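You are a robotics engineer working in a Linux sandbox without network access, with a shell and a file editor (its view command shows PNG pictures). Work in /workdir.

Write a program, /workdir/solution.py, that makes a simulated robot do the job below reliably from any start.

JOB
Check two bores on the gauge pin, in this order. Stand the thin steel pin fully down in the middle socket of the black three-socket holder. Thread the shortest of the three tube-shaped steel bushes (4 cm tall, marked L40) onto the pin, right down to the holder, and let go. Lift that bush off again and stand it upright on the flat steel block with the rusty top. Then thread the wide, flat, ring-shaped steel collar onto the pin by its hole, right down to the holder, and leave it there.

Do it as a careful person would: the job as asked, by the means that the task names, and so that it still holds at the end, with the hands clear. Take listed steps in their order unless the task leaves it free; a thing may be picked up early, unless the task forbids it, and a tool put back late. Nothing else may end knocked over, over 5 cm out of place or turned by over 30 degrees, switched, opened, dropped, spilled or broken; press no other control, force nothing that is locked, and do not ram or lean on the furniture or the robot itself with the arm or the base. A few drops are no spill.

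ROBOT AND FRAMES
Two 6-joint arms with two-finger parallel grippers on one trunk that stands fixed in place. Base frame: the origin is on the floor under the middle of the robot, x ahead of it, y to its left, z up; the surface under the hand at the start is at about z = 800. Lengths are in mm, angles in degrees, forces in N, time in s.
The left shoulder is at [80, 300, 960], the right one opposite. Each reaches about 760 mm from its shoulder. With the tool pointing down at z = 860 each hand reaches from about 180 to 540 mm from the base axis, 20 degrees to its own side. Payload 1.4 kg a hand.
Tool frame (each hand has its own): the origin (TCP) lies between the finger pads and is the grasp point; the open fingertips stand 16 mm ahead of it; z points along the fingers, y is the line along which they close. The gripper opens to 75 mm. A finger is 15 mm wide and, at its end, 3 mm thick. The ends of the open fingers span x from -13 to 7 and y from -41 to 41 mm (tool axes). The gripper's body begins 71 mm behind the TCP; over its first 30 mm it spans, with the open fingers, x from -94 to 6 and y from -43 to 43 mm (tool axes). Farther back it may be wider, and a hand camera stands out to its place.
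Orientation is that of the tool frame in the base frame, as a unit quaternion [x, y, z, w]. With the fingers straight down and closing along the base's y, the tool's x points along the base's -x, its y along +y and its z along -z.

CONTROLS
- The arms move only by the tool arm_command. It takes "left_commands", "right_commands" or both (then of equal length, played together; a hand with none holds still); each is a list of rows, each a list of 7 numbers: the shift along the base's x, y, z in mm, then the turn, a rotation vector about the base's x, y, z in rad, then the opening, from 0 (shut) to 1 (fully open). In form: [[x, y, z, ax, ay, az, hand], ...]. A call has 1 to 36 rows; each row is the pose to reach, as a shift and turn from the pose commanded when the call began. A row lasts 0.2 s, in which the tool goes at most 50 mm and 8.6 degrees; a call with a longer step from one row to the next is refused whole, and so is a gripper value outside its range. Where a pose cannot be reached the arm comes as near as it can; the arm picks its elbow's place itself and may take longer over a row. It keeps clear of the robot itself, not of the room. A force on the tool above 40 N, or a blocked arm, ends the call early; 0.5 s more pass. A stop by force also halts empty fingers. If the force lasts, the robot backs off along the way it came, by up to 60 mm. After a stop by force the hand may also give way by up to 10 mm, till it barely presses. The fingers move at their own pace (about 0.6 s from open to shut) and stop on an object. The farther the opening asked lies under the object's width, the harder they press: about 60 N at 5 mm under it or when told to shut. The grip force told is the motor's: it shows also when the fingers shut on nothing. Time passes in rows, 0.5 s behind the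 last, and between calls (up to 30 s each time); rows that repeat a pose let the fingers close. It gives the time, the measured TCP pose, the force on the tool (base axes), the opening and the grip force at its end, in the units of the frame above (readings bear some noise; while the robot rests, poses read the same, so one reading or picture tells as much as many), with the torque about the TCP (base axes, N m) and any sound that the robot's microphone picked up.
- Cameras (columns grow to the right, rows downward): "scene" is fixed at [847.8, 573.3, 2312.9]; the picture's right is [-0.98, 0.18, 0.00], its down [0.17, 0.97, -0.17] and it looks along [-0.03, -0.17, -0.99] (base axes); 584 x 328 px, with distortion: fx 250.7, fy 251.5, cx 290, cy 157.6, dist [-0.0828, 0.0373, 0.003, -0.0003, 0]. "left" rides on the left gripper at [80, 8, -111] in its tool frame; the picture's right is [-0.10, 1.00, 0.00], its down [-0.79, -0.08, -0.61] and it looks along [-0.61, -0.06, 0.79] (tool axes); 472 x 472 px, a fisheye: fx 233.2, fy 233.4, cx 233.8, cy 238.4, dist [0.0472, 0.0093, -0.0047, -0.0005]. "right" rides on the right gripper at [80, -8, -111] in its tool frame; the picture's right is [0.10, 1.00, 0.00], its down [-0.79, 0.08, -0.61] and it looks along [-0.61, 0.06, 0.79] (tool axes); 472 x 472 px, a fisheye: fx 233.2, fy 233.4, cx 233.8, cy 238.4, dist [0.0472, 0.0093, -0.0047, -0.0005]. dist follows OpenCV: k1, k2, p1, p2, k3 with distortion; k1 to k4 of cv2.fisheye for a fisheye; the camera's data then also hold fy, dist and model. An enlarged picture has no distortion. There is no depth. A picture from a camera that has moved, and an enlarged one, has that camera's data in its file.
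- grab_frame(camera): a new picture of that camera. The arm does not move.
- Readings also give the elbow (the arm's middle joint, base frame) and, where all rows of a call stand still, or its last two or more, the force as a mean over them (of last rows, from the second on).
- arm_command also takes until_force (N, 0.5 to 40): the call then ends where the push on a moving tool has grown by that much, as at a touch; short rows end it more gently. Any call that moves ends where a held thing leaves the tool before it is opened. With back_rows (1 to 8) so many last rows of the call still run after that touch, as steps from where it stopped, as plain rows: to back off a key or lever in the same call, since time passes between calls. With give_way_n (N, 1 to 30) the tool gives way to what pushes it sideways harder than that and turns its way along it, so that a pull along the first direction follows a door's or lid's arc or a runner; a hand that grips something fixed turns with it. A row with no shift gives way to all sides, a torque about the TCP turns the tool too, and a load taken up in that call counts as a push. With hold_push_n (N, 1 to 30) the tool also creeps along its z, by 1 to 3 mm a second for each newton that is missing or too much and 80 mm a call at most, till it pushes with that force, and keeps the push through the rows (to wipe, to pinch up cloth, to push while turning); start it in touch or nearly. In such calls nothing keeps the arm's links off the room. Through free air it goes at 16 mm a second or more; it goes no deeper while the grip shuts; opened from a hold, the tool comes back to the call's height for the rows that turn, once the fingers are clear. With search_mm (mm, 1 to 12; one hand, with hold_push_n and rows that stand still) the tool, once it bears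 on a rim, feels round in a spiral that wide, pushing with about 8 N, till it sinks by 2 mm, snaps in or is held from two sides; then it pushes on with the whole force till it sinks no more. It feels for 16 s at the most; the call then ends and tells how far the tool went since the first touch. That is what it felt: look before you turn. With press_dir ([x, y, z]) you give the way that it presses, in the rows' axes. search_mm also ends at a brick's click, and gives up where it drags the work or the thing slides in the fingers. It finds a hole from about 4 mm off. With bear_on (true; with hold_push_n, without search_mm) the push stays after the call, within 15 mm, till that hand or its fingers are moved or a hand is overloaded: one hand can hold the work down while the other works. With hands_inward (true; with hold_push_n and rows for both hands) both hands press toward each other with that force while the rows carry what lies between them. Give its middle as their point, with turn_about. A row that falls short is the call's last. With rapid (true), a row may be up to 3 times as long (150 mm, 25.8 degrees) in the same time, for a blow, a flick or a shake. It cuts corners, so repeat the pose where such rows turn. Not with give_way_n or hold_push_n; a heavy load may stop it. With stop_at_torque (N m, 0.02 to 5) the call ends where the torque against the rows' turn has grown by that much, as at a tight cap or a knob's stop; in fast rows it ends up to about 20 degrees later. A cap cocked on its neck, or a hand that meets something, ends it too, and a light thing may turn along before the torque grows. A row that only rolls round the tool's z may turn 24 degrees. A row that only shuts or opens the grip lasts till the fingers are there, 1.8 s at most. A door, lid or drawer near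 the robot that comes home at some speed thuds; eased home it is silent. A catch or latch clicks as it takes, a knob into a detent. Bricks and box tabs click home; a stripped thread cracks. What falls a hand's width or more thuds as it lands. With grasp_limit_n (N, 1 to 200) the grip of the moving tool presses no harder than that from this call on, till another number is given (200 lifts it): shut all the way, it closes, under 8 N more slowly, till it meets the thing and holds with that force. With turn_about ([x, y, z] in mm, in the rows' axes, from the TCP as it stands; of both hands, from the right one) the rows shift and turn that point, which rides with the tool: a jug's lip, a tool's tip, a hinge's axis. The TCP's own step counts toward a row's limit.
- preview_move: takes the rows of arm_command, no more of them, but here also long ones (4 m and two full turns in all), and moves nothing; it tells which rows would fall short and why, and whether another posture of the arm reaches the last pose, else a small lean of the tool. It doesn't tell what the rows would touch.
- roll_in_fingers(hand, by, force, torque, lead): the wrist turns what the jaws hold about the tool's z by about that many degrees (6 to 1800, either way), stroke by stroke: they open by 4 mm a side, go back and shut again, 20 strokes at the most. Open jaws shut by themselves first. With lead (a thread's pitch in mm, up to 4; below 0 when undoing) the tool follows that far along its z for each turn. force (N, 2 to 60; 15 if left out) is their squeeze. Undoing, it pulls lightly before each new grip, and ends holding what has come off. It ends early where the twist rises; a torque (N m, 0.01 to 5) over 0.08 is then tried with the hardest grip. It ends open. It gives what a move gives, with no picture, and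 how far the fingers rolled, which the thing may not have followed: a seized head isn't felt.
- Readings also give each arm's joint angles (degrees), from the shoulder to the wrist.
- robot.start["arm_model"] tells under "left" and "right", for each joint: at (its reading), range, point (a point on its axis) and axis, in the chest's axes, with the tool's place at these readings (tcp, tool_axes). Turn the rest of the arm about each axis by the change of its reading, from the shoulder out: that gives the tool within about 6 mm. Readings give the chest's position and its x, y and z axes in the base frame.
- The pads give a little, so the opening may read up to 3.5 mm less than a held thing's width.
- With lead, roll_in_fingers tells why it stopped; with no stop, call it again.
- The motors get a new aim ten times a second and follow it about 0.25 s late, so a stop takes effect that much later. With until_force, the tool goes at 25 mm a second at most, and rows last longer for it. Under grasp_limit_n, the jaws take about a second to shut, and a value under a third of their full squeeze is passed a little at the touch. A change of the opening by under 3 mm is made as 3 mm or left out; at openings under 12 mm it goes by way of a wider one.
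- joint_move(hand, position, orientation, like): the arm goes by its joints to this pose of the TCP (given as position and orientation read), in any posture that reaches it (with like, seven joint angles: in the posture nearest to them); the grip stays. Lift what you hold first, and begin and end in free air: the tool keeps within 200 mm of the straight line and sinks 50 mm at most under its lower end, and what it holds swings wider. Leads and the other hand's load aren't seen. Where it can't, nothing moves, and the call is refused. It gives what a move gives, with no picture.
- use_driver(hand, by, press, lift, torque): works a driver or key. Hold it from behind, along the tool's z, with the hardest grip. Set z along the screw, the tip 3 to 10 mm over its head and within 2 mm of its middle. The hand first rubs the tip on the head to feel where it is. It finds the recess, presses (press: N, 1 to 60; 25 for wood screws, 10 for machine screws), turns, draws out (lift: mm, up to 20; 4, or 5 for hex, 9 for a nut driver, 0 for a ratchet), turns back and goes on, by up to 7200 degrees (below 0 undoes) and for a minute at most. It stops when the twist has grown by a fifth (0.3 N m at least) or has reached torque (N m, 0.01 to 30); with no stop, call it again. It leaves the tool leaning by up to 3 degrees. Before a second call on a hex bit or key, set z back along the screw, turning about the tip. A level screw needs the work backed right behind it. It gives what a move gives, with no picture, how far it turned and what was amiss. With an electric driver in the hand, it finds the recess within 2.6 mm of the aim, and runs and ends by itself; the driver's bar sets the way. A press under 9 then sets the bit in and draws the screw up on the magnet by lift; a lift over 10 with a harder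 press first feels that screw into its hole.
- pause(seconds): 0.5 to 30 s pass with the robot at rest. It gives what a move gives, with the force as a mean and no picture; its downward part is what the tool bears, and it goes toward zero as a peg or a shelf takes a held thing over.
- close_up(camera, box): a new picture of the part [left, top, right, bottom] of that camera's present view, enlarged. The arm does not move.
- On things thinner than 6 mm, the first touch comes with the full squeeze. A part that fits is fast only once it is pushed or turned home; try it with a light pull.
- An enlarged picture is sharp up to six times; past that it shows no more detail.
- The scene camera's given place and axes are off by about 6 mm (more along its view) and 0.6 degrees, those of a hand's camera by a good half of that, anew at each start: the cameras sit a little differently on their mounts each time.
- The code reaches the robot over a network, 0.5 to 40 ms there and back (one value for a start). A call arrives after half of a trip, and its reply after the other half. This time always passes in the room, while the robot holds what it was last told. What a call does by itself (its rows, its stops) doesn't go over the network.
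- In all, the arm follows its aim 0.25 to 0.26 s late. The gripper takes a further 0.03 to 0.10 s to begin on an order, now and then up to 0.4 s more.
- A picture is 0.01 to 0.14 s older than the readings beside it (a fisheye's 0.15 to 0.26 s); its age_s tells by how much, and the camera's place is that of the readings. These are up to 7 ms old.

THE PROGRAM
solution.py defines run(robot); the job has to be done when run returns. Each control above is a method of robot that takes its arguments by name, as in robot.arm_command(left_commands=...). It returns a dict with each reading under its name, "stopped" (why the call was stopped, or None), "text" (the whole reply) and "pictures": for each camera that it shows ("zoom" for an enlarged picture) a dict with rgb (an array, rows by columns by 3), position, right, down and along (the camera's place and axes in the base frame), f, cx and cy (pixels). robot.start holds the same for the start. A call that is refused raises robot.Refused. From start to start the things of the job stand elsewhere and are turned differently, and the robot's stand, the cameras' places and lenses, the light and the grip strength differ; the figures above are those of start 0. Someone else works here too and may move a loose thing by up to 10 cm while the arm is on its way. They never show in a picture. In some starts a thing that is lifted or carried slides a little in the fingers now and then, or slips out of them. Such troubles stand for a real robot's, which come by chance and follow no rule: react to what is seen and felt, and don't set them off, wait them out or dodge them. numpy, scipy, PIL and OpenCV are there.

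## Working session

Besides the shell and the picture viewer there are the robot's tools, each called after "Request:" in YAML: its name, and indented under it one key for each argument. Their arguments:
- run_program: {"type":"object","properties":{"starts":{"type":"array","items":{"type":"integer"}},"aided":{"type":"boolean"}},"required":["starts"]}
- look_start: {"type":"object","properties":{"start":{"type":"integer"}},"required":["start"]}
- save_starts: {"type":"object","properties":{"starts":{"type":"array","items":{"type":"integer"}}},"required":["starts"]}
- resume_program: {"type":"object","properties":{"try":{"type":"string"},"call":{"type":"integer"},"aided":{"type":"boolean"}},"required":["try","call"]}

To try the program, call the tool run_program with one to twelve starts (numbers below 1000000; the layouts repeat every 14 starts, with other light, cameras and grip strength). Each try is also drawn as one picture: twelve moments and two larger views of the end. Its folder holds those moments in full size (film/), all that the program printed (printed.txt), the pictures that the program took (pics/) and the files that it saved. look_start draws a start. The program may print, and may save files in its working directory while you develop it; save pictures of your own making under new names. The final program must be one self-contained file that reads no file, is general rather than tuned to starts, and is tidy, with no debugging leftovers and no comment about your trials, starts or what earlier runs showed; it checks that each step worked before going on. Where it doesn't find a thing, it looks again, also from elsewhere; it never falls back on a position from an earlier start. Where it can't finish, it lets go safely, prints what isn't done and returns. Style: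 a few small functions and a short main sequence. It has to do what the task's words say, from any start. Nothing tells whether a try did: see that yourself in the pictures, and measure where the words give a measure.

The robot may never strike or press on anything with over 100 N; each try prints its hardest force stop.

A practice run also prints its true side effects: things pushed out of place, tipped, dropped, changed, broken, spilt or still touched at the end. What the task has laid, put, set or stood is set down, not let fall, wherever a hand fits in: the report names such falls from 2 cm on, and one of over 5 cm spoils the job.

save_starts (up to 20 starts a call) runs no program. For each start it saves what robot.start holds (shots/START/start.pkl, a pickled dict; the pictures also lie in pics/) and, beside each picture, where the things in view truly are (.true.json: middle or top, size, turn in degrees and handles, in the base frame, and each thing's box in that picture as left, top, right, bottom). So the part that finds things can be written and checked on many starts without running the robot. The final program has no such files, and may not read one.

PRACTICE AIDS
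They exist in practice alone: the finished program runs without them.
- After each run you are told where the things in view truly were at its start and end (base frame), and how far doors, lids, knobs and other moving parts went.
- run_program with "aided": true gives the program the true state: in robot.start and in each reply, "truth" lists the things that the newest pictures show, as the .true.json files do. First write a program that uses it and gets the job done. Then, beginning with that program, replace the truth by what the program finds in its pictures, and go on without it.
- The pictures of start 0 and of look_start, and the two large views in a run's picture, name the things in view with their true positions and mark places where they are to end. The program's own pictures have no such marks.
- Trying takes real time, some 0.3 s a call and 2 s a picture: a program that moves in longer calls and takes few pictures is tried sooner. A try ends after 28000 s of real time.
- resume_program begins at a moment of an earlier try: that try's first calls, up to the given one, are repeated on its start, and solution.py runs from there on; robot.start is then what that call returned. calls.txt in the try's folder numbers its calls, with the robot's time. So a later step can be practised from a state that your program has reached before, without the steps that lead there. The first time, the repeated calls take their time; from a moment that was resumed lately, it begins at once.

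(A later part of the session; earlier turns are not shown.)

View /workdir/tmp/scenes.png

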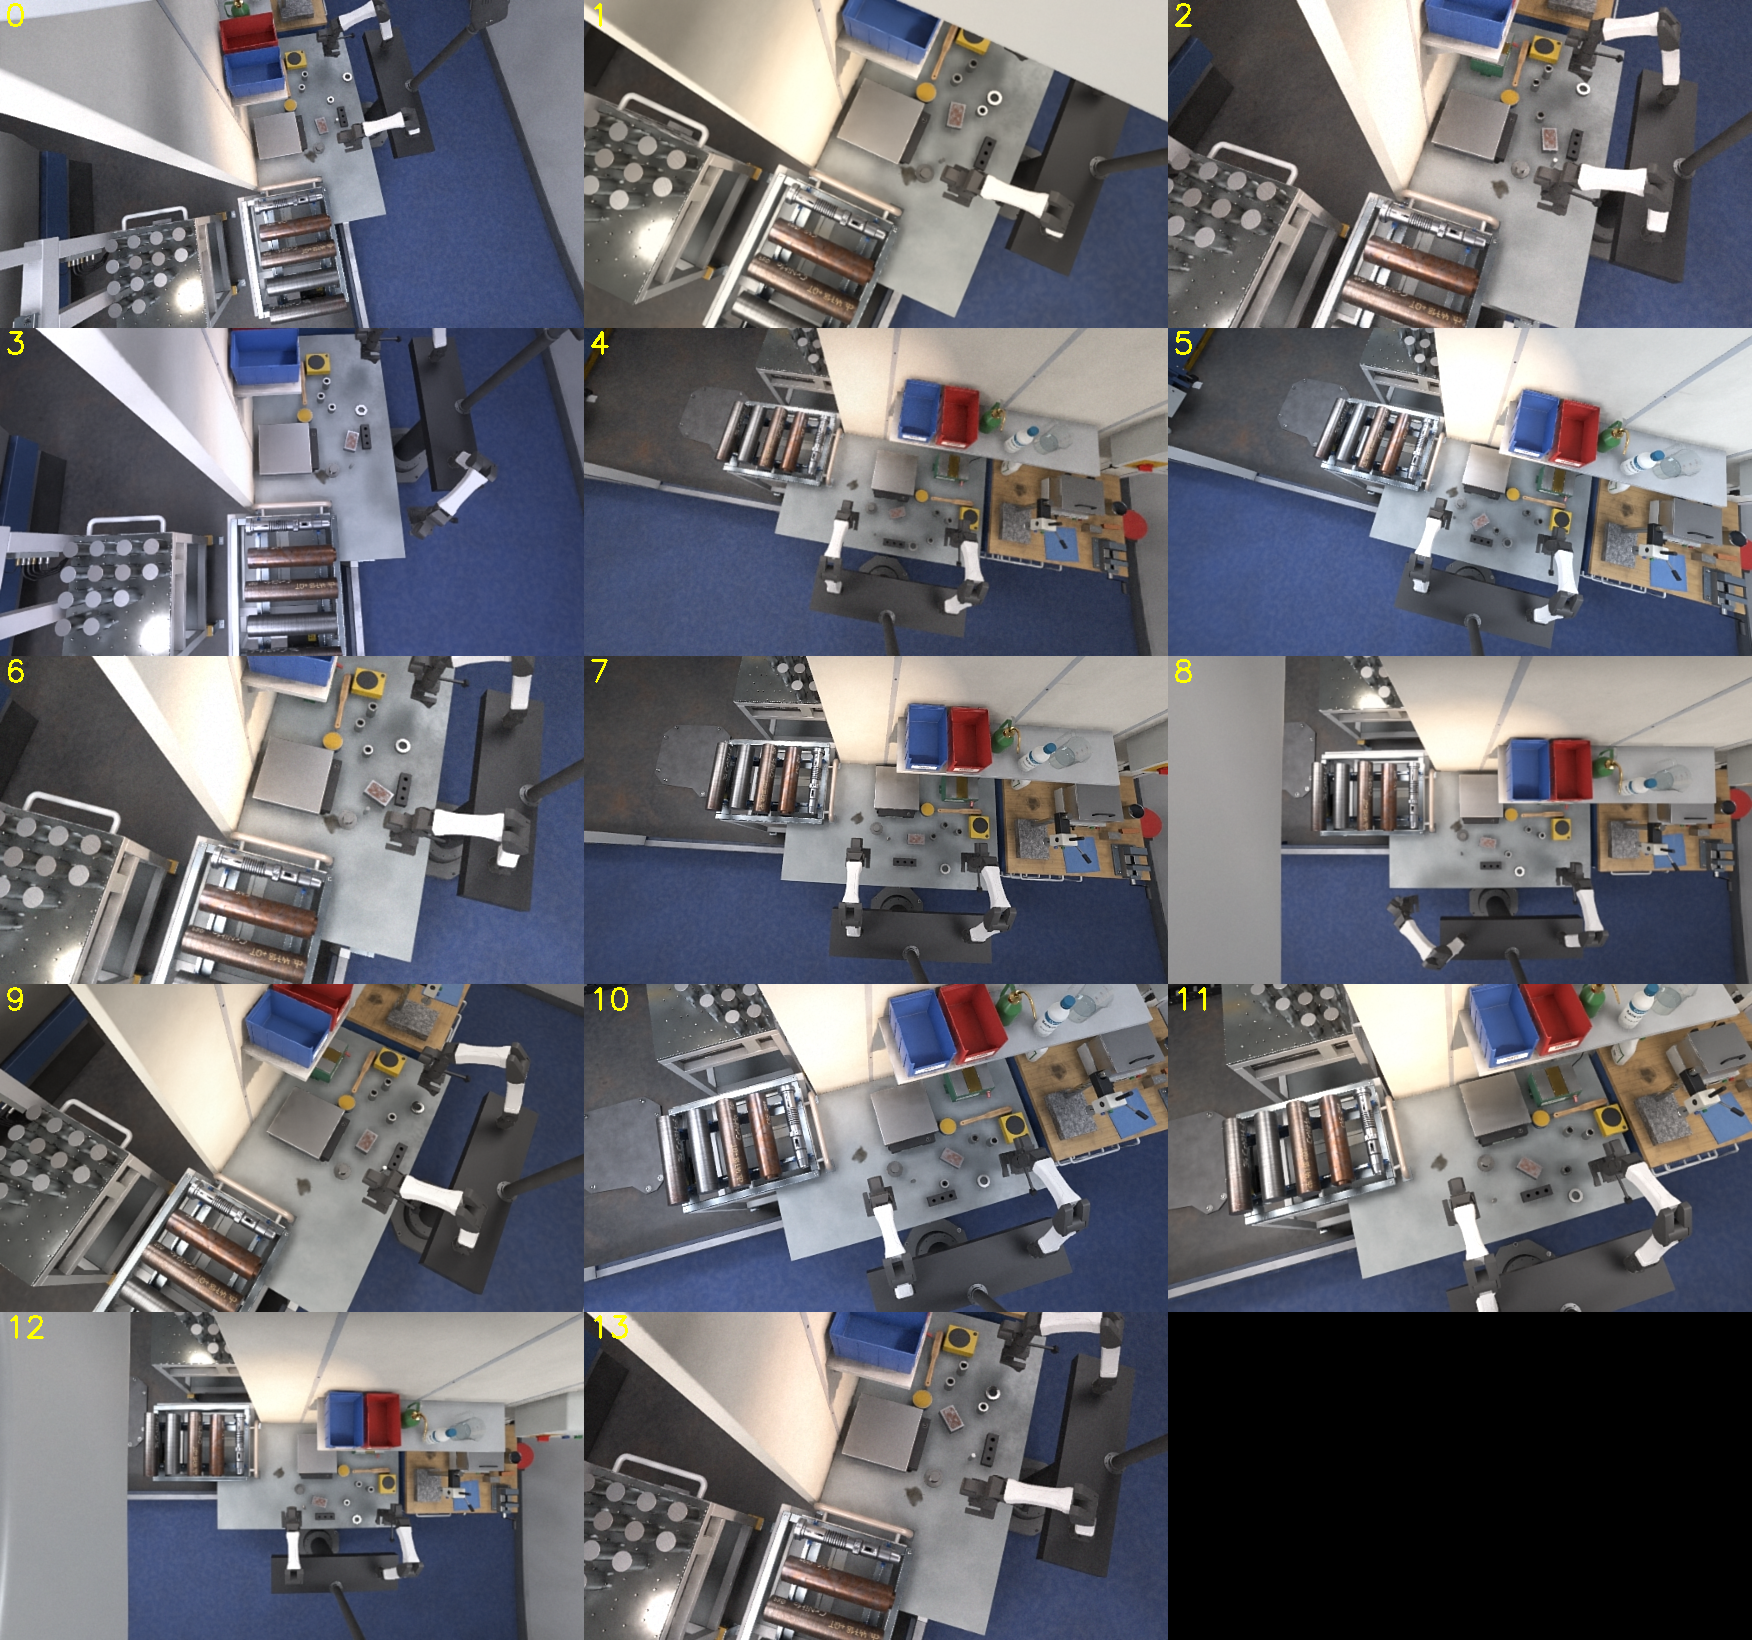

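```bash
cd /workdir; cat > solution.py <<'EOF'
import numpy as np, pickle, time, os, cv2
from scipy.spatial.transform import Rotation as Rot
def run(robot):
    s=robot.start
    print(os.getcwd(), os.listdir('.'))
    log=[]
    p=s['pictures']['scene']
    def proj(P):
        d=np.array(P)-p['position']; z=d@p['along']
        return p['cx']+p['f']*(d@p['right'])/z, p['cy']+p['f']*(d@p['down'])/z
    u,v=proj([500,0,800])
    w=p['f']/1500*380
    t=time.time()
    r=robot.close_up(camera='scene',box=[int(u-w),int(v-w),int(u+w),int(v+w)]); log.append(r)
    print(time.time()-t, r['text'], {k:{a:(b if a!='rgb' else b.shape) for a,b in q.items()} for k,q in r['pictures'].items()})
    w=p['f']/1500*190
    r=robot.close_up(camera='scene',box=[int(u-w),int(v-w),int(u+w),int(v+w)]); log.append(r)
    print(time.time()-t, r['text'], {k:{a:(b if a!='rgb' else b.shape) for a,b in q.items()} for k,q in r['pictures'].items()})
    rows=[[0,-200*k/8,80*min(1,k/3),0,0,0,1] for k in range(1,9)]
    r=robot.arm_command(left_commands=rows); log.append(r)
    print(time.time()-t, r['text'], list(r.keys()), {k:{a:(b if a!='rgb' else b.shape) for a,b in q.items()} for k,q in r['pictures'].items()})
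    r=robot.grab_frame(camera='left'); log.append(r)
    print(time.time()-t, r['text'], list(r.keys()), {k:{a:(b if a!='rgb' else b.shape) for a,b in q.items()} for k,q in r['pictures'].items()})
    r=robot.close_up(camera='left',box=[136,100,336,300]); log.append(r)
    print(time.time()-t, r['text'], list(r.keys()), {k:{a:(b if a!='rgb' else b.shape) for a,b in q.items()} for k,q in r['pictures'].items()})
    r=robot.close_up(camera='left',box=[36,36,436,436]); log.append(r)
    print(time.time()-t, r['text'], list(r.keys()), {k:{a:(b if a!='rgb' else b.shape) for a,b in q.items()} for k,q in r['pictures'].items()})
    r=robot.preview_move(left_commands=[[300,0,0,0,0,0,1]])
    print(time.time()-t, r)
    r=robot.pause(seconds=0.5)
    print(time.time()-t, r)
    pickle.dump(log,open('log.pkl','wb'))
EOF
```

```text
(no output)
```

Request:
run_program:
  starts: [0]
  aided: true

```text
start 0: the program ran to its end; ended at 3 s after 8 calls; force stops 0; side effects: none; picture: runs/002_start0/film.png
truly, at the start (base frame, mm): gauge pin middle [478.0, 142.0, 830.0], turned 94.0 degrees; middle pin socket top [430.0, 118.0, 806.0], turned -90.0 degrees; steel bush middle [485.0, 2.0, 820.0], turned -141.0 degrees; front middle pallet nest top [1473.0, 865.0, 820.0], turned -90.0 degrees; flat steel block middle [573.0, 157.0, 817.0], turned 96.0 degrees; steel collar middle [339.0, -143.0, 811.0], turned 75.0 degrees; pin holder middle [430.0, 118.0, 815.0], turned -90.0 degrees; field meter on key middle [599.0, -355.0, 841.0], slid to -0.0 (shut 0.0, open 2.0); flanged stub middle [615.0, 288.0, 822.0], turned -90.0 degrees; steel bush middle [615.0, -187.0, 830.0], turned -84.0 degrees; field meter middle [650.0, -317.0, 821.0],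 turned -90.0 degrees; steel bush middle [650.0, -107.0, 825.0], turned -92.0 degrees; wire brush middle [740.0, -202.0, 820.0], turned -88.0 degrees; tare key middle [703.0, 106.0, 850.0], slid to -0.0 (shut 0.0, open 2.0); demagnetiser switch middle [789.0, -344.0, 836.0], turned to -22.0 degrees (shut -22.0, open 22.0); height gauge middle [590.0, -670.0, 1047.0], turned -90.0 degrees
truly, at the end (base frame, mm): gauge pin middle [478.0, 142.0, 830.0], turned 94.0 degrees; middle pin socket top [430.0, 118.0, 806.0], turned -90.0 degrees; steel bush middle [485.0, 2.0, 820.0], turned -141.0 degrees; front middle pallet nest top [1473.0, 865.0, 820.0], turned -90.0 degrees; flat steel block middle [573.0, 157.0, 817.0], turned 96.0 degrees; steel collar middle [339.0, -143.0, 811.0], turned 75.0 degrees; pin holder middle [430.0, 118.0, 815.0], turned -90.0 degrees; field meter on key middle [599.0, -355.0, 841.0], slid to -0.0 (shut 0.0, open 2.0); steel bush middle [615.0, -187.0, 830.0], turned -84.0 degrees; field meter middle [650.0, -317.0, 821.0], turned -90.0 degrees; flanged stub middle [615.0, 288.0, 822.0], turned -90.0 degrees; steel bush middle [650.0, -107.0, 825.0], turned -92.0 degrees; tare key middle [703.0, 106.0, 850.0], slid to -0.0 (shut 0.0, open 2.0); wire brush middle [740.0, -202.0, 820.0], turned -88.0 degrees; grease tin middle [740.0, -7.0, 817.0], turned -90.0 degrees; demagnetiser switch middle [789.0, -344.0, 836.0], turned to -22.0 degrees (shut -22.0, open 22.0)
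truly, parts that move: field meter on key slides from 0 (shut) to 2 (open) mm: -0 at the start, -0 to -0 on the way, -0 at the end; tare key slides from 0 (shut) to 2 (open) mm: -0 at the start, -0 to -0 on the way, -0 at the end; demagnetiser switch turns from -22 (shut) to 22 (open) degrees: -22 at the start, -22 to -22 on the way, -22 at the end
osition': [0.0, -0.0, 959.9], 'chest axes': [[1.0, 0.0, 0.0], [0.0, 1.0, 0.0], [0.0, 0.0, 1.0]], 'truth': [{'name': 'gauge pin', 'centre': [478.0, 142.0, 830.0], 'size': [17.0, 17.0, 60.0], 'yaw': 94.0, 'tilt': 0, 'foot_top_z': [800.0, 860.0]}, {'name': 'middle pin socket', 'top': [430.0, 118.0, 806.0], 'size': [17.0, 17.0], 'yaw': -90.0}, {'name': 'steel bush', 'centre': [485.0, 2.0, 820.0], 'size': [40.0, 40.0, 40.0], 'yaw': -141.0, 'tilt': 0, 'foot_top_z': [800.0, 840.0]}, {'name': 'front middle pallet nest', 'top': [1473.0, 865.0, 820.0], 'size': [81.0, 81.0], 'yaw': -90.0}, {'name': 'flat steel block', 'centre': [573.0, 157.0, 817.0], 'size': [100.0, 60.0, 35.0], 'yaw': 96.0, 'tilt': 0, 'foot_top_z': [800.0, 835.0]}, {'name': 'steel collar', 'centre': [339.0, -143.0, 811.0], 'size': [60.0, 60.0, 22.0], 'yaw': 75.0, 'tilt': 0, 'foot_top_z': [800.0, 822.0]}, {'name': 'pin holder', 'centre': [430.0, 118.0, 815.0], 'size': [130.0, 44.0, 30.0], 'yaw': -90.0, 'tilt': 0, 'foot_top_z': [800.0, 830.0]}, {'name': 'field meter on key', 'centre': [599.0, -355.0, 841.0], 'handles': [[599.0, -355.0, 842.0]], 'moves': 'slides', 'axis': [0.0, 0.0, -1.0], 'now': -0.0, 'shut_open': [0.0, 2.0]}, {'name': 'steel bush', 'centre': [615.0, -187.0, 830.0], 'size': [40.0, 40.0, 60.0], 'yaw': -84.0, 'tilt': 0, 'foot_top_z': [800.0, 860.0]}, {'name': 'field meter', 'centre': [650.0, -317.0, 821.0], 'size': [110.0, 131.0, 42.0], 'yaw': -90.0, 'tilt':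 0, 'foot_top_z': [800.0, 842.0]}, {'name': 'flanged stub', 'centre': [615.0, 288.0, 822.0], 'size': [74.0, 74.0, 45.0], 'yaw': -90.0, 'tilt': 0, 'foot_top_z': [800.0, 845.0]}, {'name': 'steel bush', 'centre': [650.0, -107.0, 825.0], 'size': [40.0, 40.0, 50.0], 'yaw': -92.0, 'tilt': 0, 'foot_top_z': [800.0, 850.0]}, {'name': 'tare key', 'centre': [703.0, 106.0, 850.0], 'handles': [[703.0, 106.0, 852.0]], 'moves': 'slides', 'axis': [0.0, 0.0, -1.0], 'now': -0.0, 'shut_open': [0.0, 2.0]}, {'name': 'wire brush', 'centre': [740.0, -202.0, 820.0], 'size': [266.0, 30.0, 40.0], 'yaw': -88.0, 'tilt': 0, 'foot_top_z': [800.0, 840.0], 'handles': [[737.0, -126.0, 833.0]]}, {'name': 'grease tin', 'centre': [740.0, -7.0, 817.0], 'size': [80.0, 80.0, 35.0], 'yaw': -90.0, 'tilt': 0, 'foot_top_z': [800.0, 835.0]}, {'name': 'demagnetiser switch', 'centre': [789.0, -344.0, 836.0], 'handles': [[780.0, -344.0, 832.0]], 'moves': 'turns', 'axis': [0.0, 1.0, 0.0], 'pivot': [800.0, -344.0, 840.0], 'now': -22.0, 'shut_open': [-22.0, 22.0]}], 'pictures': {}}
```

```bash
cd /workdir; ls -R runs/002_start0; cat runs/002_start0/calls.txt; cut -c1-1500 runs/002_start0/printed.txt | head -150
```

```text
runs/002_start0:
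calls.txt
film
film.png
log.pkl
pics
printed.txt
solution.py

runs/002_start0/film:
00_0s.png
01_0s.png
02_0s.png
03_0s.png
04_0s.png
05_0s.png
06_3s.png
07_3s.png
08_3s.png
09_3s.png
10_3s.png
11_3s.png

runs/002_start0/pics:
000_left.json
000_left.png
000_right.json
000_right.png
000_scene.json
000_scene.png
001_zoom.json
001_zoom.png
002_zoom.json
002_zoom.png
004_left.json
004_left.png
005_zoom.json
005_zoom.png
006_zoom.json
006_zoom.png
1 0.0 s close_up
2 0.1 s close_up
3 2.2 s arm_command
4 2.2 s grab_frame
5 2.2 s close_up
6 2.2 s close_up
7 2.2 s preview_move
8 3.2 s pause
/workdir/runs/002_start0 ['.link', 'solution.py', 'printed.txt', 'pics']
1.0661189556121826 2.50 times; it has an f, cx and cy of its own {'zoom': {'position': array([ 847.8,  573.3, 2312.9]), 'right': array([-0.9843,  0.1767,  0.    ]), 'down': array([ 0.1741,  0.97  , -0.1699]), 'along': array([-0.03  , -0.1673, -0.9855]), 'f': 627.2, 'cx': 194.6, 'cy': 311.3, 'age_s': 0.094, 'rgb': (327, 584, 3)}}
1.6803076267242432 5.07 times; it has an f, cx and cy of its own {'zoom': {'position': array([ 847.8,  573.3, 2312.9]), 'right': array([-0.9843,  0.1767,  0.    ]), 'down': array([ 0.1741,  0.97  , -0.1699]), 'along': array([-0.03  , -0.1673, -0.9855]), 'f': 1271.3, 'cx': 98.5, 'cy': 456.9, 'age_s': 0.104, 'rgb': (327, 584, 3)}}
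4.206938028335571 clock: 2.2
left_position: [397.3, 99.8, 968.5]
left_orientation: [0.004, 1.0, -0.01, 0.008]
left_force: [-8.4, 4.5, -3.3]
left_torque: [-0.07, -0.05, -0.07]
left_gripper_width: 75.1
left_finger_force: 0.0
left_joint angles: [27.5, 36.2, 0.0, 59.3, 83.3, 89.4, 27.1]
left_elbow: [215.9, 219.0, 1173.0]
right_position: [397.9, -300.7, 884.7]
right_orientation: [0.0, 1.0, 0.003, 0.002]
right_force: [0.0, -0.2, -0.5]
right_torque: [0.0, 0.02, 0.02]
right_gripper_width: 75.1
right_finger_force: 0.1
right_joint angles: [-0.3, 26.7, 0.0, 93.3, 59.8, 89.6, -0.2]
right_elbow: [198.9, -300.8, 1195.8]
left joints allow a turn about the tool's z of: [150.0, -90.0]
chest position: [0.0, -0.0, 959.9]
chest axes: [[1.0, 0.0, 0.0], [0.0, 1.0, 0.0], [0.0, 0.0, 1.0]] ['stopped', 'text', 'clock', 'left_position', 'left_orientation', 'left_force', 'left_torque', 'left_gripper_width', 'left_finger_force', 'left_joint angles', 'left_elbow', 'right_position', 'right_orientation', 'right_force', 'right_torque', 'right_gripper_width', 'right_finger_force', 'right_joint angles', 'right_elbow', "left joints allow a turn about the tool's z of", 'chest position', 'chest axes', 'truth', 'pictures'] {}
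7.00105881690979 taken ['stopped', 'text', 'taken', 'truth', 'pictures'] {'left': {'position': array([ 314.9,  110.7, 1078.3]), 'right': array([ 0.1055,  0.9942, -0.0176]), 'down': array([ 0.7772, -0.0713,  0.6252]), 'along': array([ 0.6203, -0.0797, -0.7802]), 'f': 233.2, 'cx': 233.8, 'cy': 238.4, 'fy': 233.4, 'dist': array([ 0.0472,  0.0093, -0.0047, -0.0005]), 'model': 'fisheye', 'age_s': 0.189, 'rgb': (472, 472, 3)}}
8.063472032546997 2.00 times; it has an f, cx and cy of its own ['stopped', 'text', '2.00 times; it has an f, cx and cy of its own', 'truth', 'pictures'] {'zoom': {'position': array([ 314.9,  110.6, 1078.3]), 'right': array([ 0.1057,  0.9942, -0.0177]), 'down': array([ 0.7771, -0.0714,  0.6253]), 'along': array([ 0.6204, -0.0799, -0.7802]), 'f': 465.3, 'cx': 230.0, 'cy': 333.0, 'age_s': 0.176, 'rgb': (472, 472, 3)}}
9.12136721611023 0.47 times; it has an f, cx and cy of its own ['stopped', 'text', '0.47 times; it has an f, cx and cy of its own', 'truth', 'pictures'] {'zoom': {'position': array([ 314.9,  110.6, 1078.3]), 'right': array([ 0.1059,  0.9942, -0.0178]), 'down': array([ 0.777 , -0.0714,  0.6254]), 'along': array([ 0.6205, -0.0801, -0.7801]), 'f': 110.1, 'cx': 235.8, 'cy': 235.8, 'age_s': 0.162, 'rgb': (472, 472, 3)}}
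9.32929539680481 {'stopped': None, 'text': 'left hand would fall short: row 1 (row 1: joint 4 at its end (1 is at the shoulder); short by 276.0 mm and 0.0 degrees; no clear posture reaches the last pose from here)', 'left hand would fall short': 'row 1 (row 1: joint 4 at its end (1 is at the shoulder); short by 276.0 mm and 0.0 degrees; no clear posture reaches the last pose from here)', 'truth': [{'name': 'gauge pin', 'centre': [478.0, 142.0, 830.0], 'size': [17.0, 17.0, 60.0], 'yaw': 94.0, 'tilt': 0, 'foot_top_z': [800.0, 860.0]}, {'name': 'middle pin socket', 'top': [430.0, 118.0, 806.0], 'size': [17.0, 17.0], 'yaw': -90.0}, {'name': 'steel bush', 'centre': [485.0, 2.0, 820.0], 'size': [40.0, 40.0, 40.0], 'yaw': -141.0, 'tilt': 0, 'foot_top_z': [800.0, 840.0]}, {'name': 'front middle pallet nest', 'top': [1473.0, 865.0, 820.0], 'size': [81.0, 81.0], 'yaw': -90.0}, {'name': 'flat steel block', 'centre': [573.0, 157.0, 817.0], 'size': [100.0, 60.0, 35.0], 'yaw': 96.0, 'tilt': 0, 'foot_top_z': [800.0, 835.0]}, {'name': 'steel collar', 'centre': [339.0, -143.0, 811.0], 'size': [60.0, 60.0, 22.0], 'yaw': 75.0, 'tilt': 0, 'foot_top_z': [800.0, 822.0]}, {'name': 'pin holder', 'centre': [430.0, 118.0, 815.0], 'size': [130.0, 44.0, 30.0], 'yaw': -90.0, 'tilt': 0, 'foot_top_z': [800.0, 830.0]}, {'name': 'field meter on key', 'centre': [599.0, -355.0, 841.0], 'handles': [[599.0, -355.0, 842.0]], 'moves': 'slides', 'axis': [0.0, 0.0, -1.0], 'now': -0.0, 'shut_open': [0.0, 2.0]}, {'nam
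10.468277931213379 {'stopped': None, 'text': 'clock: 3.2\nleft_position: [397.3, 99.5, 968.5]\nleft_orientation: [0.005, 1.0, -0.01, 0.008]\nleft_force: [-5.0, 4.3, -2.2]\nleft_mean force: [-5.3, 3.16, -2.25]\nleft_torque: [-0.06, -0.02, -0.05]\nleft_gripper_width: 75.1\nleft_finger_force: 0.0\nleft_joint angles: [27.6, 36.2, 0.0, 59.3, 83.2, 89.4, 27.1]\nleft_elbow: [215.9, 219.0, 1173.0]\nright_position: [397.9, -300.7, 884.7]\nright_orientation: [0.0, 1.0, 0.003, 0.002]\nright_force: [-0.9, -0.1, -0.8]\nright_mean force: [-0.33, -0.12, -0.05]\nright_torque: [0.02, -0.01, 0.0]\nright_gripper_width: 75.1\nright_finger_force: 0.1\nright_joint angles: [-0.3, 26.7, 0.0, 93.3, 59.8, 89.6, -0.2]\nright_elbow: [198.9, -300.8, 1195.8]\nchest position: [0.0, -0.0, 959.9]\nchest axes: [[1.0, 0.0, 0.0], [0.0, 1.0, 0.0], [0.0, 0.0, 1.0]]', 'clock': 3.2, 'left_position': [397.3, 99.5, 968.5], 'left_orientation': [0.005, 1.0, -0.01, 0.008], 'left_force': [-5.0, 4.3, -2.2], 'left_mean force': [-5.3, 3.16, -2.25], 'left_torque': [-0.06, -0.02, -0.05], 'left_gripper_width': 75.1, 'left_finger_force': 0.0, 'left_joint angles': [27.6, 36.2, 0.0, 59.3, 83.2, 89.4, 27.1], 'left_elbow': [215.9, 219.0, 1173.0], 'right_position': [397.9, -300.7, 884.7], 'right_orientation': [0.0, 1.0, 0.003, 0.002], 'right_force': [-0.9, -0.1, -0.8], 'right_mean force': [-0.33, -0.12, -0.05], 'right_torque': [0.02, -0.01, 0.0], 'right_gripper_width': 75.1, 'right_finger_force': 0.1, 'right_joint angles': [-0.3, 26
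```

View /workdir/runs/002_start0/film.png

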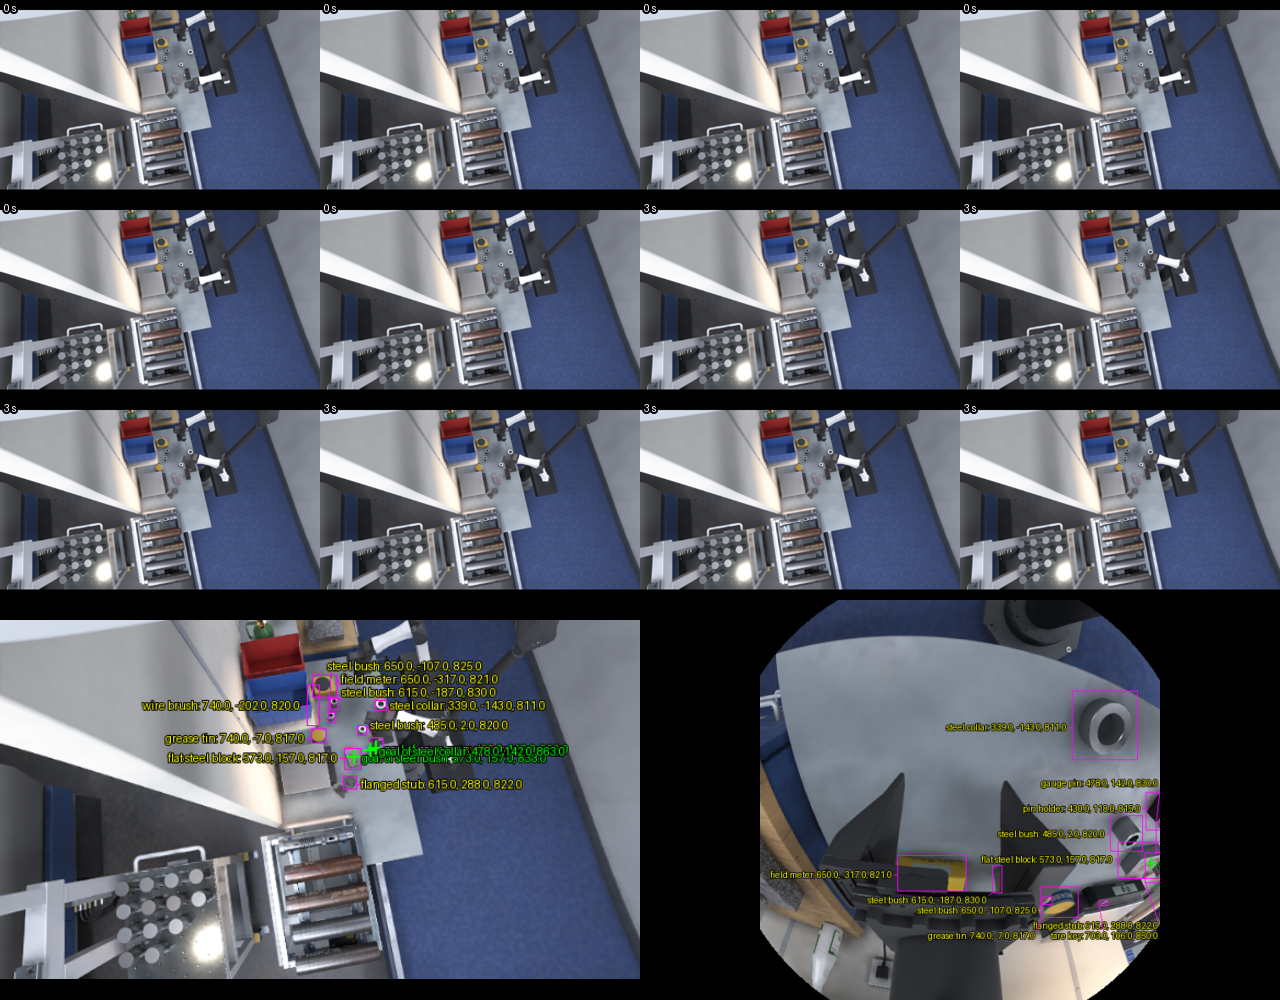

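```bash
cd /workdir; python3 -c "
import cv2,numpy as np
d='runs/002_start0/pics/'
a=[cv2.imread(d+n) for n in ['001_zoom.png','002_zoom.png','004_left.png','005_zoom.png','006_zoom.png']]
top=np.hstack(a[:2]); top=np.pad(top,((0,0),(0,472*3-top.shape[1]),(0,0)))
cv2.imwrite('tmp/a.png',np.vstack([top,np.hstack(a[2:])]))
"
```

```text
(no output)
```

View /workdir/tmp/a.png

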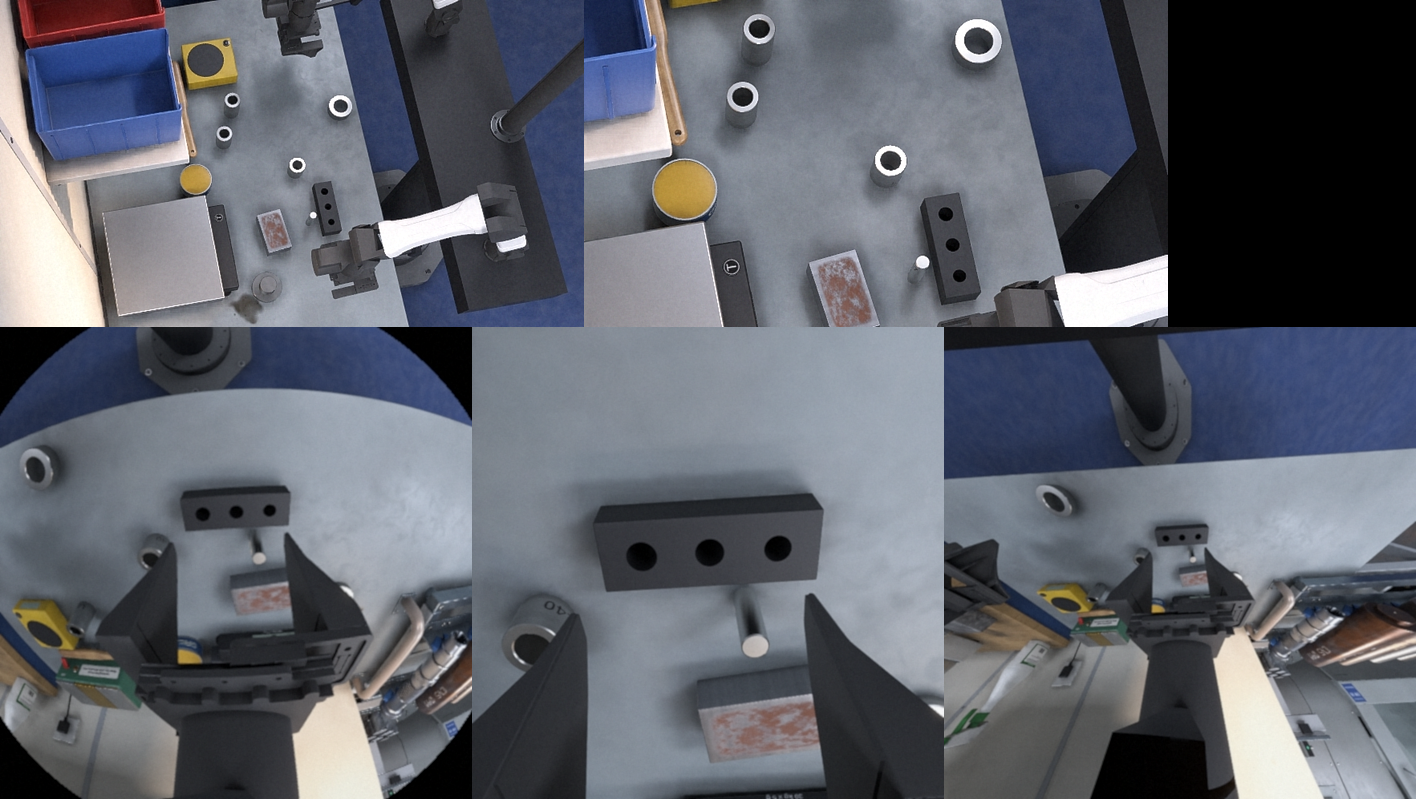

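```bash
cd /workdir; cat > lib.py <<'EOF'
import numpy as np, cv2, pickle, json
from scipy.spatial.transform import Rotation as Rot
np.set_printoptions(precision=2, suppress=True, linewidth=160)
def pose(R=np.eye(3), p=(0,0,0)):
    T=np.eye(4); T[:3,:3]=R; T[:3,3]=p; return T
def rot(v): return Rot.from_rotvec(v).as_matrix()
def rv(R): return Rot.from_matrix(R[:3,:3]).as_rotvec()
inv=np.linalg.inv
def tool(yaw,pitch):
    return rot([0,0,np.radians(yaw)])@rot([0,np.radians(180-pitch),0])
class Kin:
    def __init__(s,start,hand):
        m=start['arm_model'][hand]; k=[0,1,3,4,5,6]
        s.at=np.radians(m['at'])[k]; s.rng=np.radians(m['range'])[k]
        c=np.array(start['chest position'])
        s.pt=np.array(m['point'])[k]+c; s.ax=np.array(m['axis'])[k]
        s.T=pose(Rot.from_matrix(np.array(m['tool_axes']).T).as_matrix(),np.array(m['tcp'])+c)
    def fk(s,q):
        T=np.eye(4); A=[];P=[]
        for a,p,d in zip(s.ax,s.pt,q-s.at):
            A.append(T[:3,:3]@a);P.append(T[:3,:3]@p+T[:3,3])
            R=cv2.Rodrigues(a*d)[0]; T=T@pose(R,p-R@p)
        return T@s.T,np.array(A),np.array(P)
    def ik(s,G,q=None):
        q=s.at.copy() if q is None else q.copy()
        for i in range(60):
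            T,A,P=s.fk(q)
            e=np.r_[G[:3,3]-T[:3,3],200*cv2.Rodrigues(G[:3,:3]@T[:3,:3].T)[0].ravel()]
            if np.linalg.norm(e)<.3: break
            J=np.vstack([np.cross(A,T[:3,3]-P).T,200*A.T])
            d=np.linalg.solve(J.T@J+100*np.eye(6),J.T@e)
            q=np.clip(q+d*min(1,.4/abs(d).max()),*s.rng.T)
        return q,np.linalg.norm(e)
class Rec:
    def __init__(s,robot):
        s.r=robot; s.start=robot.start; s.log=[('start',{},robot.start)]; s.Refused=robot.Refused
    def __getattr__(s,n):
        f=getattr(s.r,n)
        def g(**k):
            r=f(**k); s.log.append((n,k,r)); return r
        return g
    def save(s):
        for n,k,r in s.log:
            for p in r.get('pictures',{}).values(): p.pop('rgb',None)
        pickle.dump(s.log,open('log.pkl','wb'))
class Arm:
    def __init__(s,robot,hand):
        s.r=robot; s.h=hand; s.last=robot.start; s.open=1.
    @property
    def T(s): return pose(Rot.from_quat(s.last[s.h+'_orientation']).as_matrix(),s.last[s.h+'_position'])
    def by(s,d,w=(0,0,0),step=40,hold=0,**k):
        d=np.array(d,float);w=np.array(w,float)
        n=max(1,int(np.ceil(max(np.linalg.norm(d)/step,np.linalg.norm(w)/.12))))
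        rows=[[*(d*i/n),*(w*i/n),s.open] for i in range(1,n+1)]; rows+=[rows[-1]]*hold
        s.last=s.r.arm_command(**{s.h+'_commands':[[float(x) for x in r] for r in rows]},**k); return s.last
    def to(s,G,**k):
        T=s.T; return s.by(G[:3,3]-T[:3,3],rv(G[:3,:3]@T[:3,:3].T),**k)
    def zoom(s,u,v,w):
        return s.r.close_up(camera=s.h,box=[int(u-w),int(v-w),int(u+w),int(v+w)])['pictures']['zoom']
def load(run,n):
    import glob
    f=glob.glob(f'{run}/pics/{n:03d}_*.json')[0]
    p={k:(np.array(v) if isinstance(v,list) else v) for k,v in json.load(open(f)).items()}
    p['rgb']=cv2.imread(f[:-4]+'png')[:,:,::-1].copy(); return p
def sheet(ims,cols,name='tmp/a.png',scale=1):
    h=max(i.shape[0] for i in ims);w=max(i.shape[1] for i in ims)
    ims=[np.pad(i,((0,h-i.shape[0]),(0,w-i.shape[1]),(0,0))) for i in ims]
    while len(ims)%cols: ims.append(ims[0]*0)
    o=np.vstack([np.hstack(ims[j:j+cols]) for j in range(0,len(ims),cols)])
    if scale!=1: o=cv2.resize(o,None,fx=scale,fy=scale,interpolation=cv2.INTER_AREA if scale<1 else cv2.INTER_CUBIC)
    cv2.imwrite(name,o[:,:,::-1])
EOF
cat > tmp/reach.py <<'EOF'
import sys; sys.path.insert(0,'/workdir')
from lib import *
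def truth(i):
    d={}
    for c in ['scene','left','right']:
        for t in json.load(open(f'shots/{i}/pics/000_{c}.true.json'))['things']:
            n=t['name']
            if n=='steel bush': n+=str(int(t['size'][2]))
            d[n]=t
    return d
if __name__=='__main__':
  for i in range(14):
    s=pickle.load(open(f'shots/{i}/start.pkl','rb')); t=truth(i)
    K={h:Kin(s,h) for h in ['left','right']}
    out=[]
    for n,zs in [('gauge pin',(845,900)),('pin holder',(845,910)),('steel bush40',(820,900)),('flat steel block',(855,900)),('steel collar',(815,900))]:
        c=t[n]['centre']; o=n[:12]
        for h,k in K.items():
            yaw=np.degrees(np.arctan2(c[1]-k.pt[0][1],c[0]-k.pt[0][0])); best=None
            for pitch in range(0,70,5):
                ok=True
                for z in zs:
                    q,e=k.ik(pose(tool(yaw,pitch),[c[0],c[1],z]))
                    m=np.degrees(np.minimum(q-k.rng[:,0],k.rng[:,1]-q))
                    if e>1 or m.min()<4: ok=False
                if ok: best=pitch;break
            o+=f' {h[0]}{best}'
        out.append(o)
    print(i,' | '.join(out))
EOF
python3 tmp/reach.py
```

```text
0 gauge pin l5 r35 | pin holder l0 r25 | steel bush40 l15 r15 | flat steel b l20 r55 | steel collar l15 r0
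1 gauge pin l5 r60 | pin holder l0 r20 | steel bush40 l15 r10 | flat steel b l25 r35 | steel collar l20 r0
2 gauge pin l0 r30 | pin holder l0 r5 | steel bush40 l35 r20 | flat steel b l15 r20 | steel collar l50 r0
3 gauge pin l15 rNone | pin holder l5 r35 | steel bush40 l50 r45 | flat steel b l15 r50 | steel collar l20 r15
4 gauge pin l0 r25 | pin holder l0 r0 | steel bush40 l35 r0 | flat steel b l25 r30 | steel collar l10 r0
5 gauge pin l0 r50 | pin holder l0 r10 | steel bush40 l15 r10 | flat steel b l10 r25 | steel collar l20 r0
6 gauge pin l15 r60 | pin holder l0 r20 | steel bush40 l40 r35 | flat steel b l10 r40 | steel collar l25 r5
7 gauge pin l15 r50 | pin holder l5 r15 | steel bush40 l50 r25 | flat steel b l35 r30 | steel collar l35 r0
8 gauge pin l10 rNone | pin holder l5 r35 | steel bush40 l25 r30 | flat steel b l30 r60 | steel collar l15 r5
9 gauge pin l0 r35 | pin holder l0 r15 | steel bush40 l35 r15 | flat steel b l25 r40 | steel collar l40 r0
10 gauge pin l5 r35 | pin holder l0 r5 | steel bush40 l10 r10 | flat steel b l35 r20 | steel collar l35 r0
11 gauge pin l0 r35 | pin holder l15 r5 | steel bush40 l45 r0 | flat steel b l30 r25 | steel collar l30 r0
12 gauge pin l0 r50 | pin holder l0 r20 | steel bush40 l35 r15 | flat steel b l15 r40 | steel collar l25 r0
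13 gauge pin l5 r35 | pin holder l0 r20 | steel bush40 l30 r10 | flat steel b l40 r40 | steel collar l40 r0
```

```bash
cd /workdir; cat > solution.py <<'EOF'
import sys; sys.path.insert(0,'/workdir')
from lib import *
def run(robot):
    R=Rec(robot); L=Arm(R,'left'); Q=Arm(R,'right')
    def show(a): print(len(R.log)-1,a.last[a.h+'_position'],a.last[a.h+'_joint angles'],a.last['stopped'])
    # look at the left gripper from the side with the right camera
    L.to(pose(tool(0,0),[400,130,930])); show(L)
    Q.to(pose(tool(90,50),[400,-110,1000])); show(Q)
    R.grab_frame(camera='right'); Q.zoom(236,190,90)
    L.to(pose(tool(-80,0),[400,130,930])); show(L)
    R.grab_frame(camera='right'); Q.zoom(236,190,90)
    L.open=0; L.to(pose(tool(0,0),[400,130,930])); show(L)
    R.grab_frame(camera='right'); Q.zoom(236,160,45)
    R.grab_frame(camera='left'); L.zoom(236,236,60)
    L.open=1
    Q.to(pose(tool(0,0),[300,-300,950])); show(Q)
    L.to(pose(tool(0,0),[420,118,890])); show(L)
    R.grab_frame(camera='left'); L.zoom(236,190,110); L.zoom(236,195,30)
    R.save()
EOF
```

```text
(no output)
```

Request:
run_program:
  starts: [0]

```text
start 0: the program ran to its end; ended at 16 s after 17 calls; force stops 0; side effects: none; picture: runs/003_start0/film.png
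truly, at the start (base frame, mm): gauge pin middle [478.0, 142.0, 830.0], turned 94.0 degrees; middle pin socket top [430.0, 118.0, 806.0], turned -90.0 degrees; steel bush middle [485.0, 2.0, 820.0], turned -141.0 degrees; front middle pallet nest top [1473.0, 865.0, 820.0], turned -90.0 degrees; flat steel block middle [573.0, 157.0, 817.0], turned 96.0 degrees; steel collar middle [339.0, -143.0, 811.0], turned 75.0 degrees; pin holder middle [430.0, 118.0, 815.0], turned -90.0 degrees; field meter on key middle [599.0, -355.0, 841.0], slid to -0.0 (shut 0.0, open 2.0); flanged stub middle [615.0, 288.0, 822.0], turned -90.0 degrees; steel bush middle [615.0, -187.0, 830.0], turned -84.0 degrees; field meter middle [650.0, -317.0, 821.0], turned -90.0 degrees; steel bush middle [650.0, -107.0, 825.0], turned -92.0 degrees; wire brush middle [740.0, -202.0, 820.0], turned -88.0 degrees; tare key middle [703.0, 106.0, 850.0], slid to -0.0 (shut 0.0, open 2.0); demagnetiser switch middle [789.0, -344.0, 836.0], turned to -22.0 degrees (shut -22.0, open 22.0); height gauge middle [590.0, -670.0, 1047.0], turned -90.0 degrees
truly, at the end (base frame, mm): gauge pin middle [478.0, 142.0, 830.0], turned 94.0 degrees; middle pin socket top [430.0, 118.0, 806.0], turned -90.0 degrees; steel bush middle [485.0, 2.0, 820.0], turned -141.0 degrees; front middle pallet nest top [1473.0, 865.0, 820.0], turned -90.0 degrees; flat steel block middle [573.0, 157.0, 817.0], turned 96.0 degrees; steel collar middle [339.0, -143.0, 811.0], turned 75.0 degrees; pin holder middle [430.0, 118.0, 815.0], turned -90.0 degrees; flanged stub middle [615.0, 288.0, 822.0], turned -90.0 degrees; field meter on key middle [599.0, -355.0, 841.0], slid to -0.0 (shut 0.0, open 2.0); steel bush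 middle [650.0, -107.0, 825.0], turned -92.0 degrees; steel bush middle [615.0, -187.0, 830.0], turned -84.0 degrees; grease tin middle [740.0, -7.0, 817.0], turned -90.0 degrees; field meter middle [650.0, -317.0, 821.0], turned -90.0 degrees; parts scale middle [833.0, 178.0, 834.0], turned -90.0 degrees
truly, parts that move: field meter on key slides from 0 (shut) to 2 (open) mm: -0 at the start, -0 to -0 on the way, -0 at the end; tare key slides from 0 (shut) to 2 (open) mm: -0 at the start, -0 to -0 on the way, -0 at the end; demagnetiser switch turns from -22 (shut) to 22 (open) degrees: -22 at the start, -22 to -22 on the way, -22 at the end
1 [398.0, 130.3, 931.9] [23.8, 32.7, 0.0, 73.2, 73.3, 89.7, 23.7] None
2 [400.1, -111.8, 1000.5] [15.0, 12.1, 0.0, 92.9, 57.2, 43.1, -66.7] None
5 [402.1, 129.7, 924.2] [31.5, 32.5, 0.0, 75.5, 72.7, 90.3, -47.9] None
8 [398.9, 129.2, 930.5] [24.4, 34.9, 0.0, 70.2, 75.7, 90.8, 23.5] None
13 [303.4, -297.2, 951.7] [0.0, 2.4, 0.0, 108.4, 67.8, 88.9, -0.7] None
14 [418.4, 119.3, 895.2] [24.4, 39.8, 0.0, 70.1, 69.8, 90.5, 24.2] None
```

```bash
cd /workdir; python3 -c "
from lib import *
r='runs/003_start0'
sheet([load(r,n)['rgb'] for n in [3,4,6,7,9,10,11,12,15,16,17]],4)
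"
```

```text
Traceback (most recent call last):
  File "<string>", line 4, in <module>
    sheet([load(r,n)['rgb'] for n in [3,4,6,7,9,10,11,12,15,16,17]],4)
           ~~~~^^^^^
  File "/workdir/lib.py", line 62, in load
    f=glob.glob(f'{run}/pics/{n:03d}_*.json')[0]
      ~~~~~~~~~~~~~~~~~~~~~~~~~~~~~~~~~~~~~~~^^^
IndexError: list index out of range
```

View /workdir/tmp/a.png

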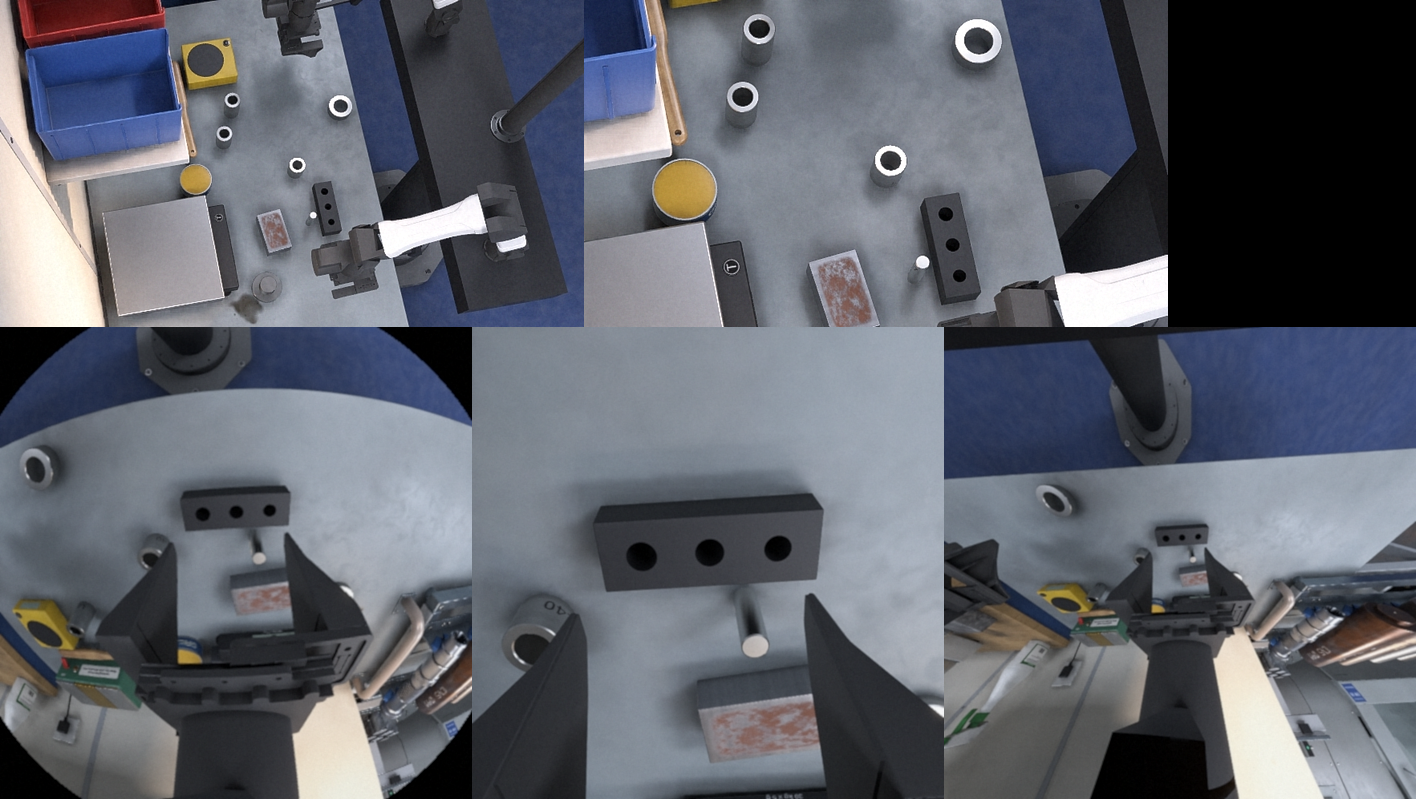

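```bash
cd /workdir; ls runs/003_start0/pics | grep png | tr '\n' ' '; cat runs/003_start0/calls.txt | tr '\n' ';'; python3 -c "
from lib import *
import glob
r='runs/003_start0'
ns=sorted(int(f.split('/')[-1][:3]) for f in glob.glob(r+'/pics/*.png'))[3:]
sheet([load(r,n)['rgb'] for n in ns],4)
"
```

```text
000_left.png 000_right.png 000_scene.png 004_right.png 005_zoom.png 007_right.png 008_zoom.png 011_right.png 012_zoom.png 013_left.png 014_zoom.png 017_left.png 018_zoom.png 019_zoom.png 1 1.6 s arm_command;2 5.1 s arm_command;3 5.1 s grab_frame;4 5.1 s close_up;5 8.0 s arm_command;6 8.0 s grab_frame;7 8.0 s close_up;8 11.0 s arm_command;9 11.0 s grab_frame;10 11.0 s close_up;11 11.0 s grab_frame;12 11.0 s close_up;13 14.5 s arm_command;14 15.6 s arm_command;15 15.6 s grab_frame;16 15.6 s close_up;17 15.6 s close_up;
```

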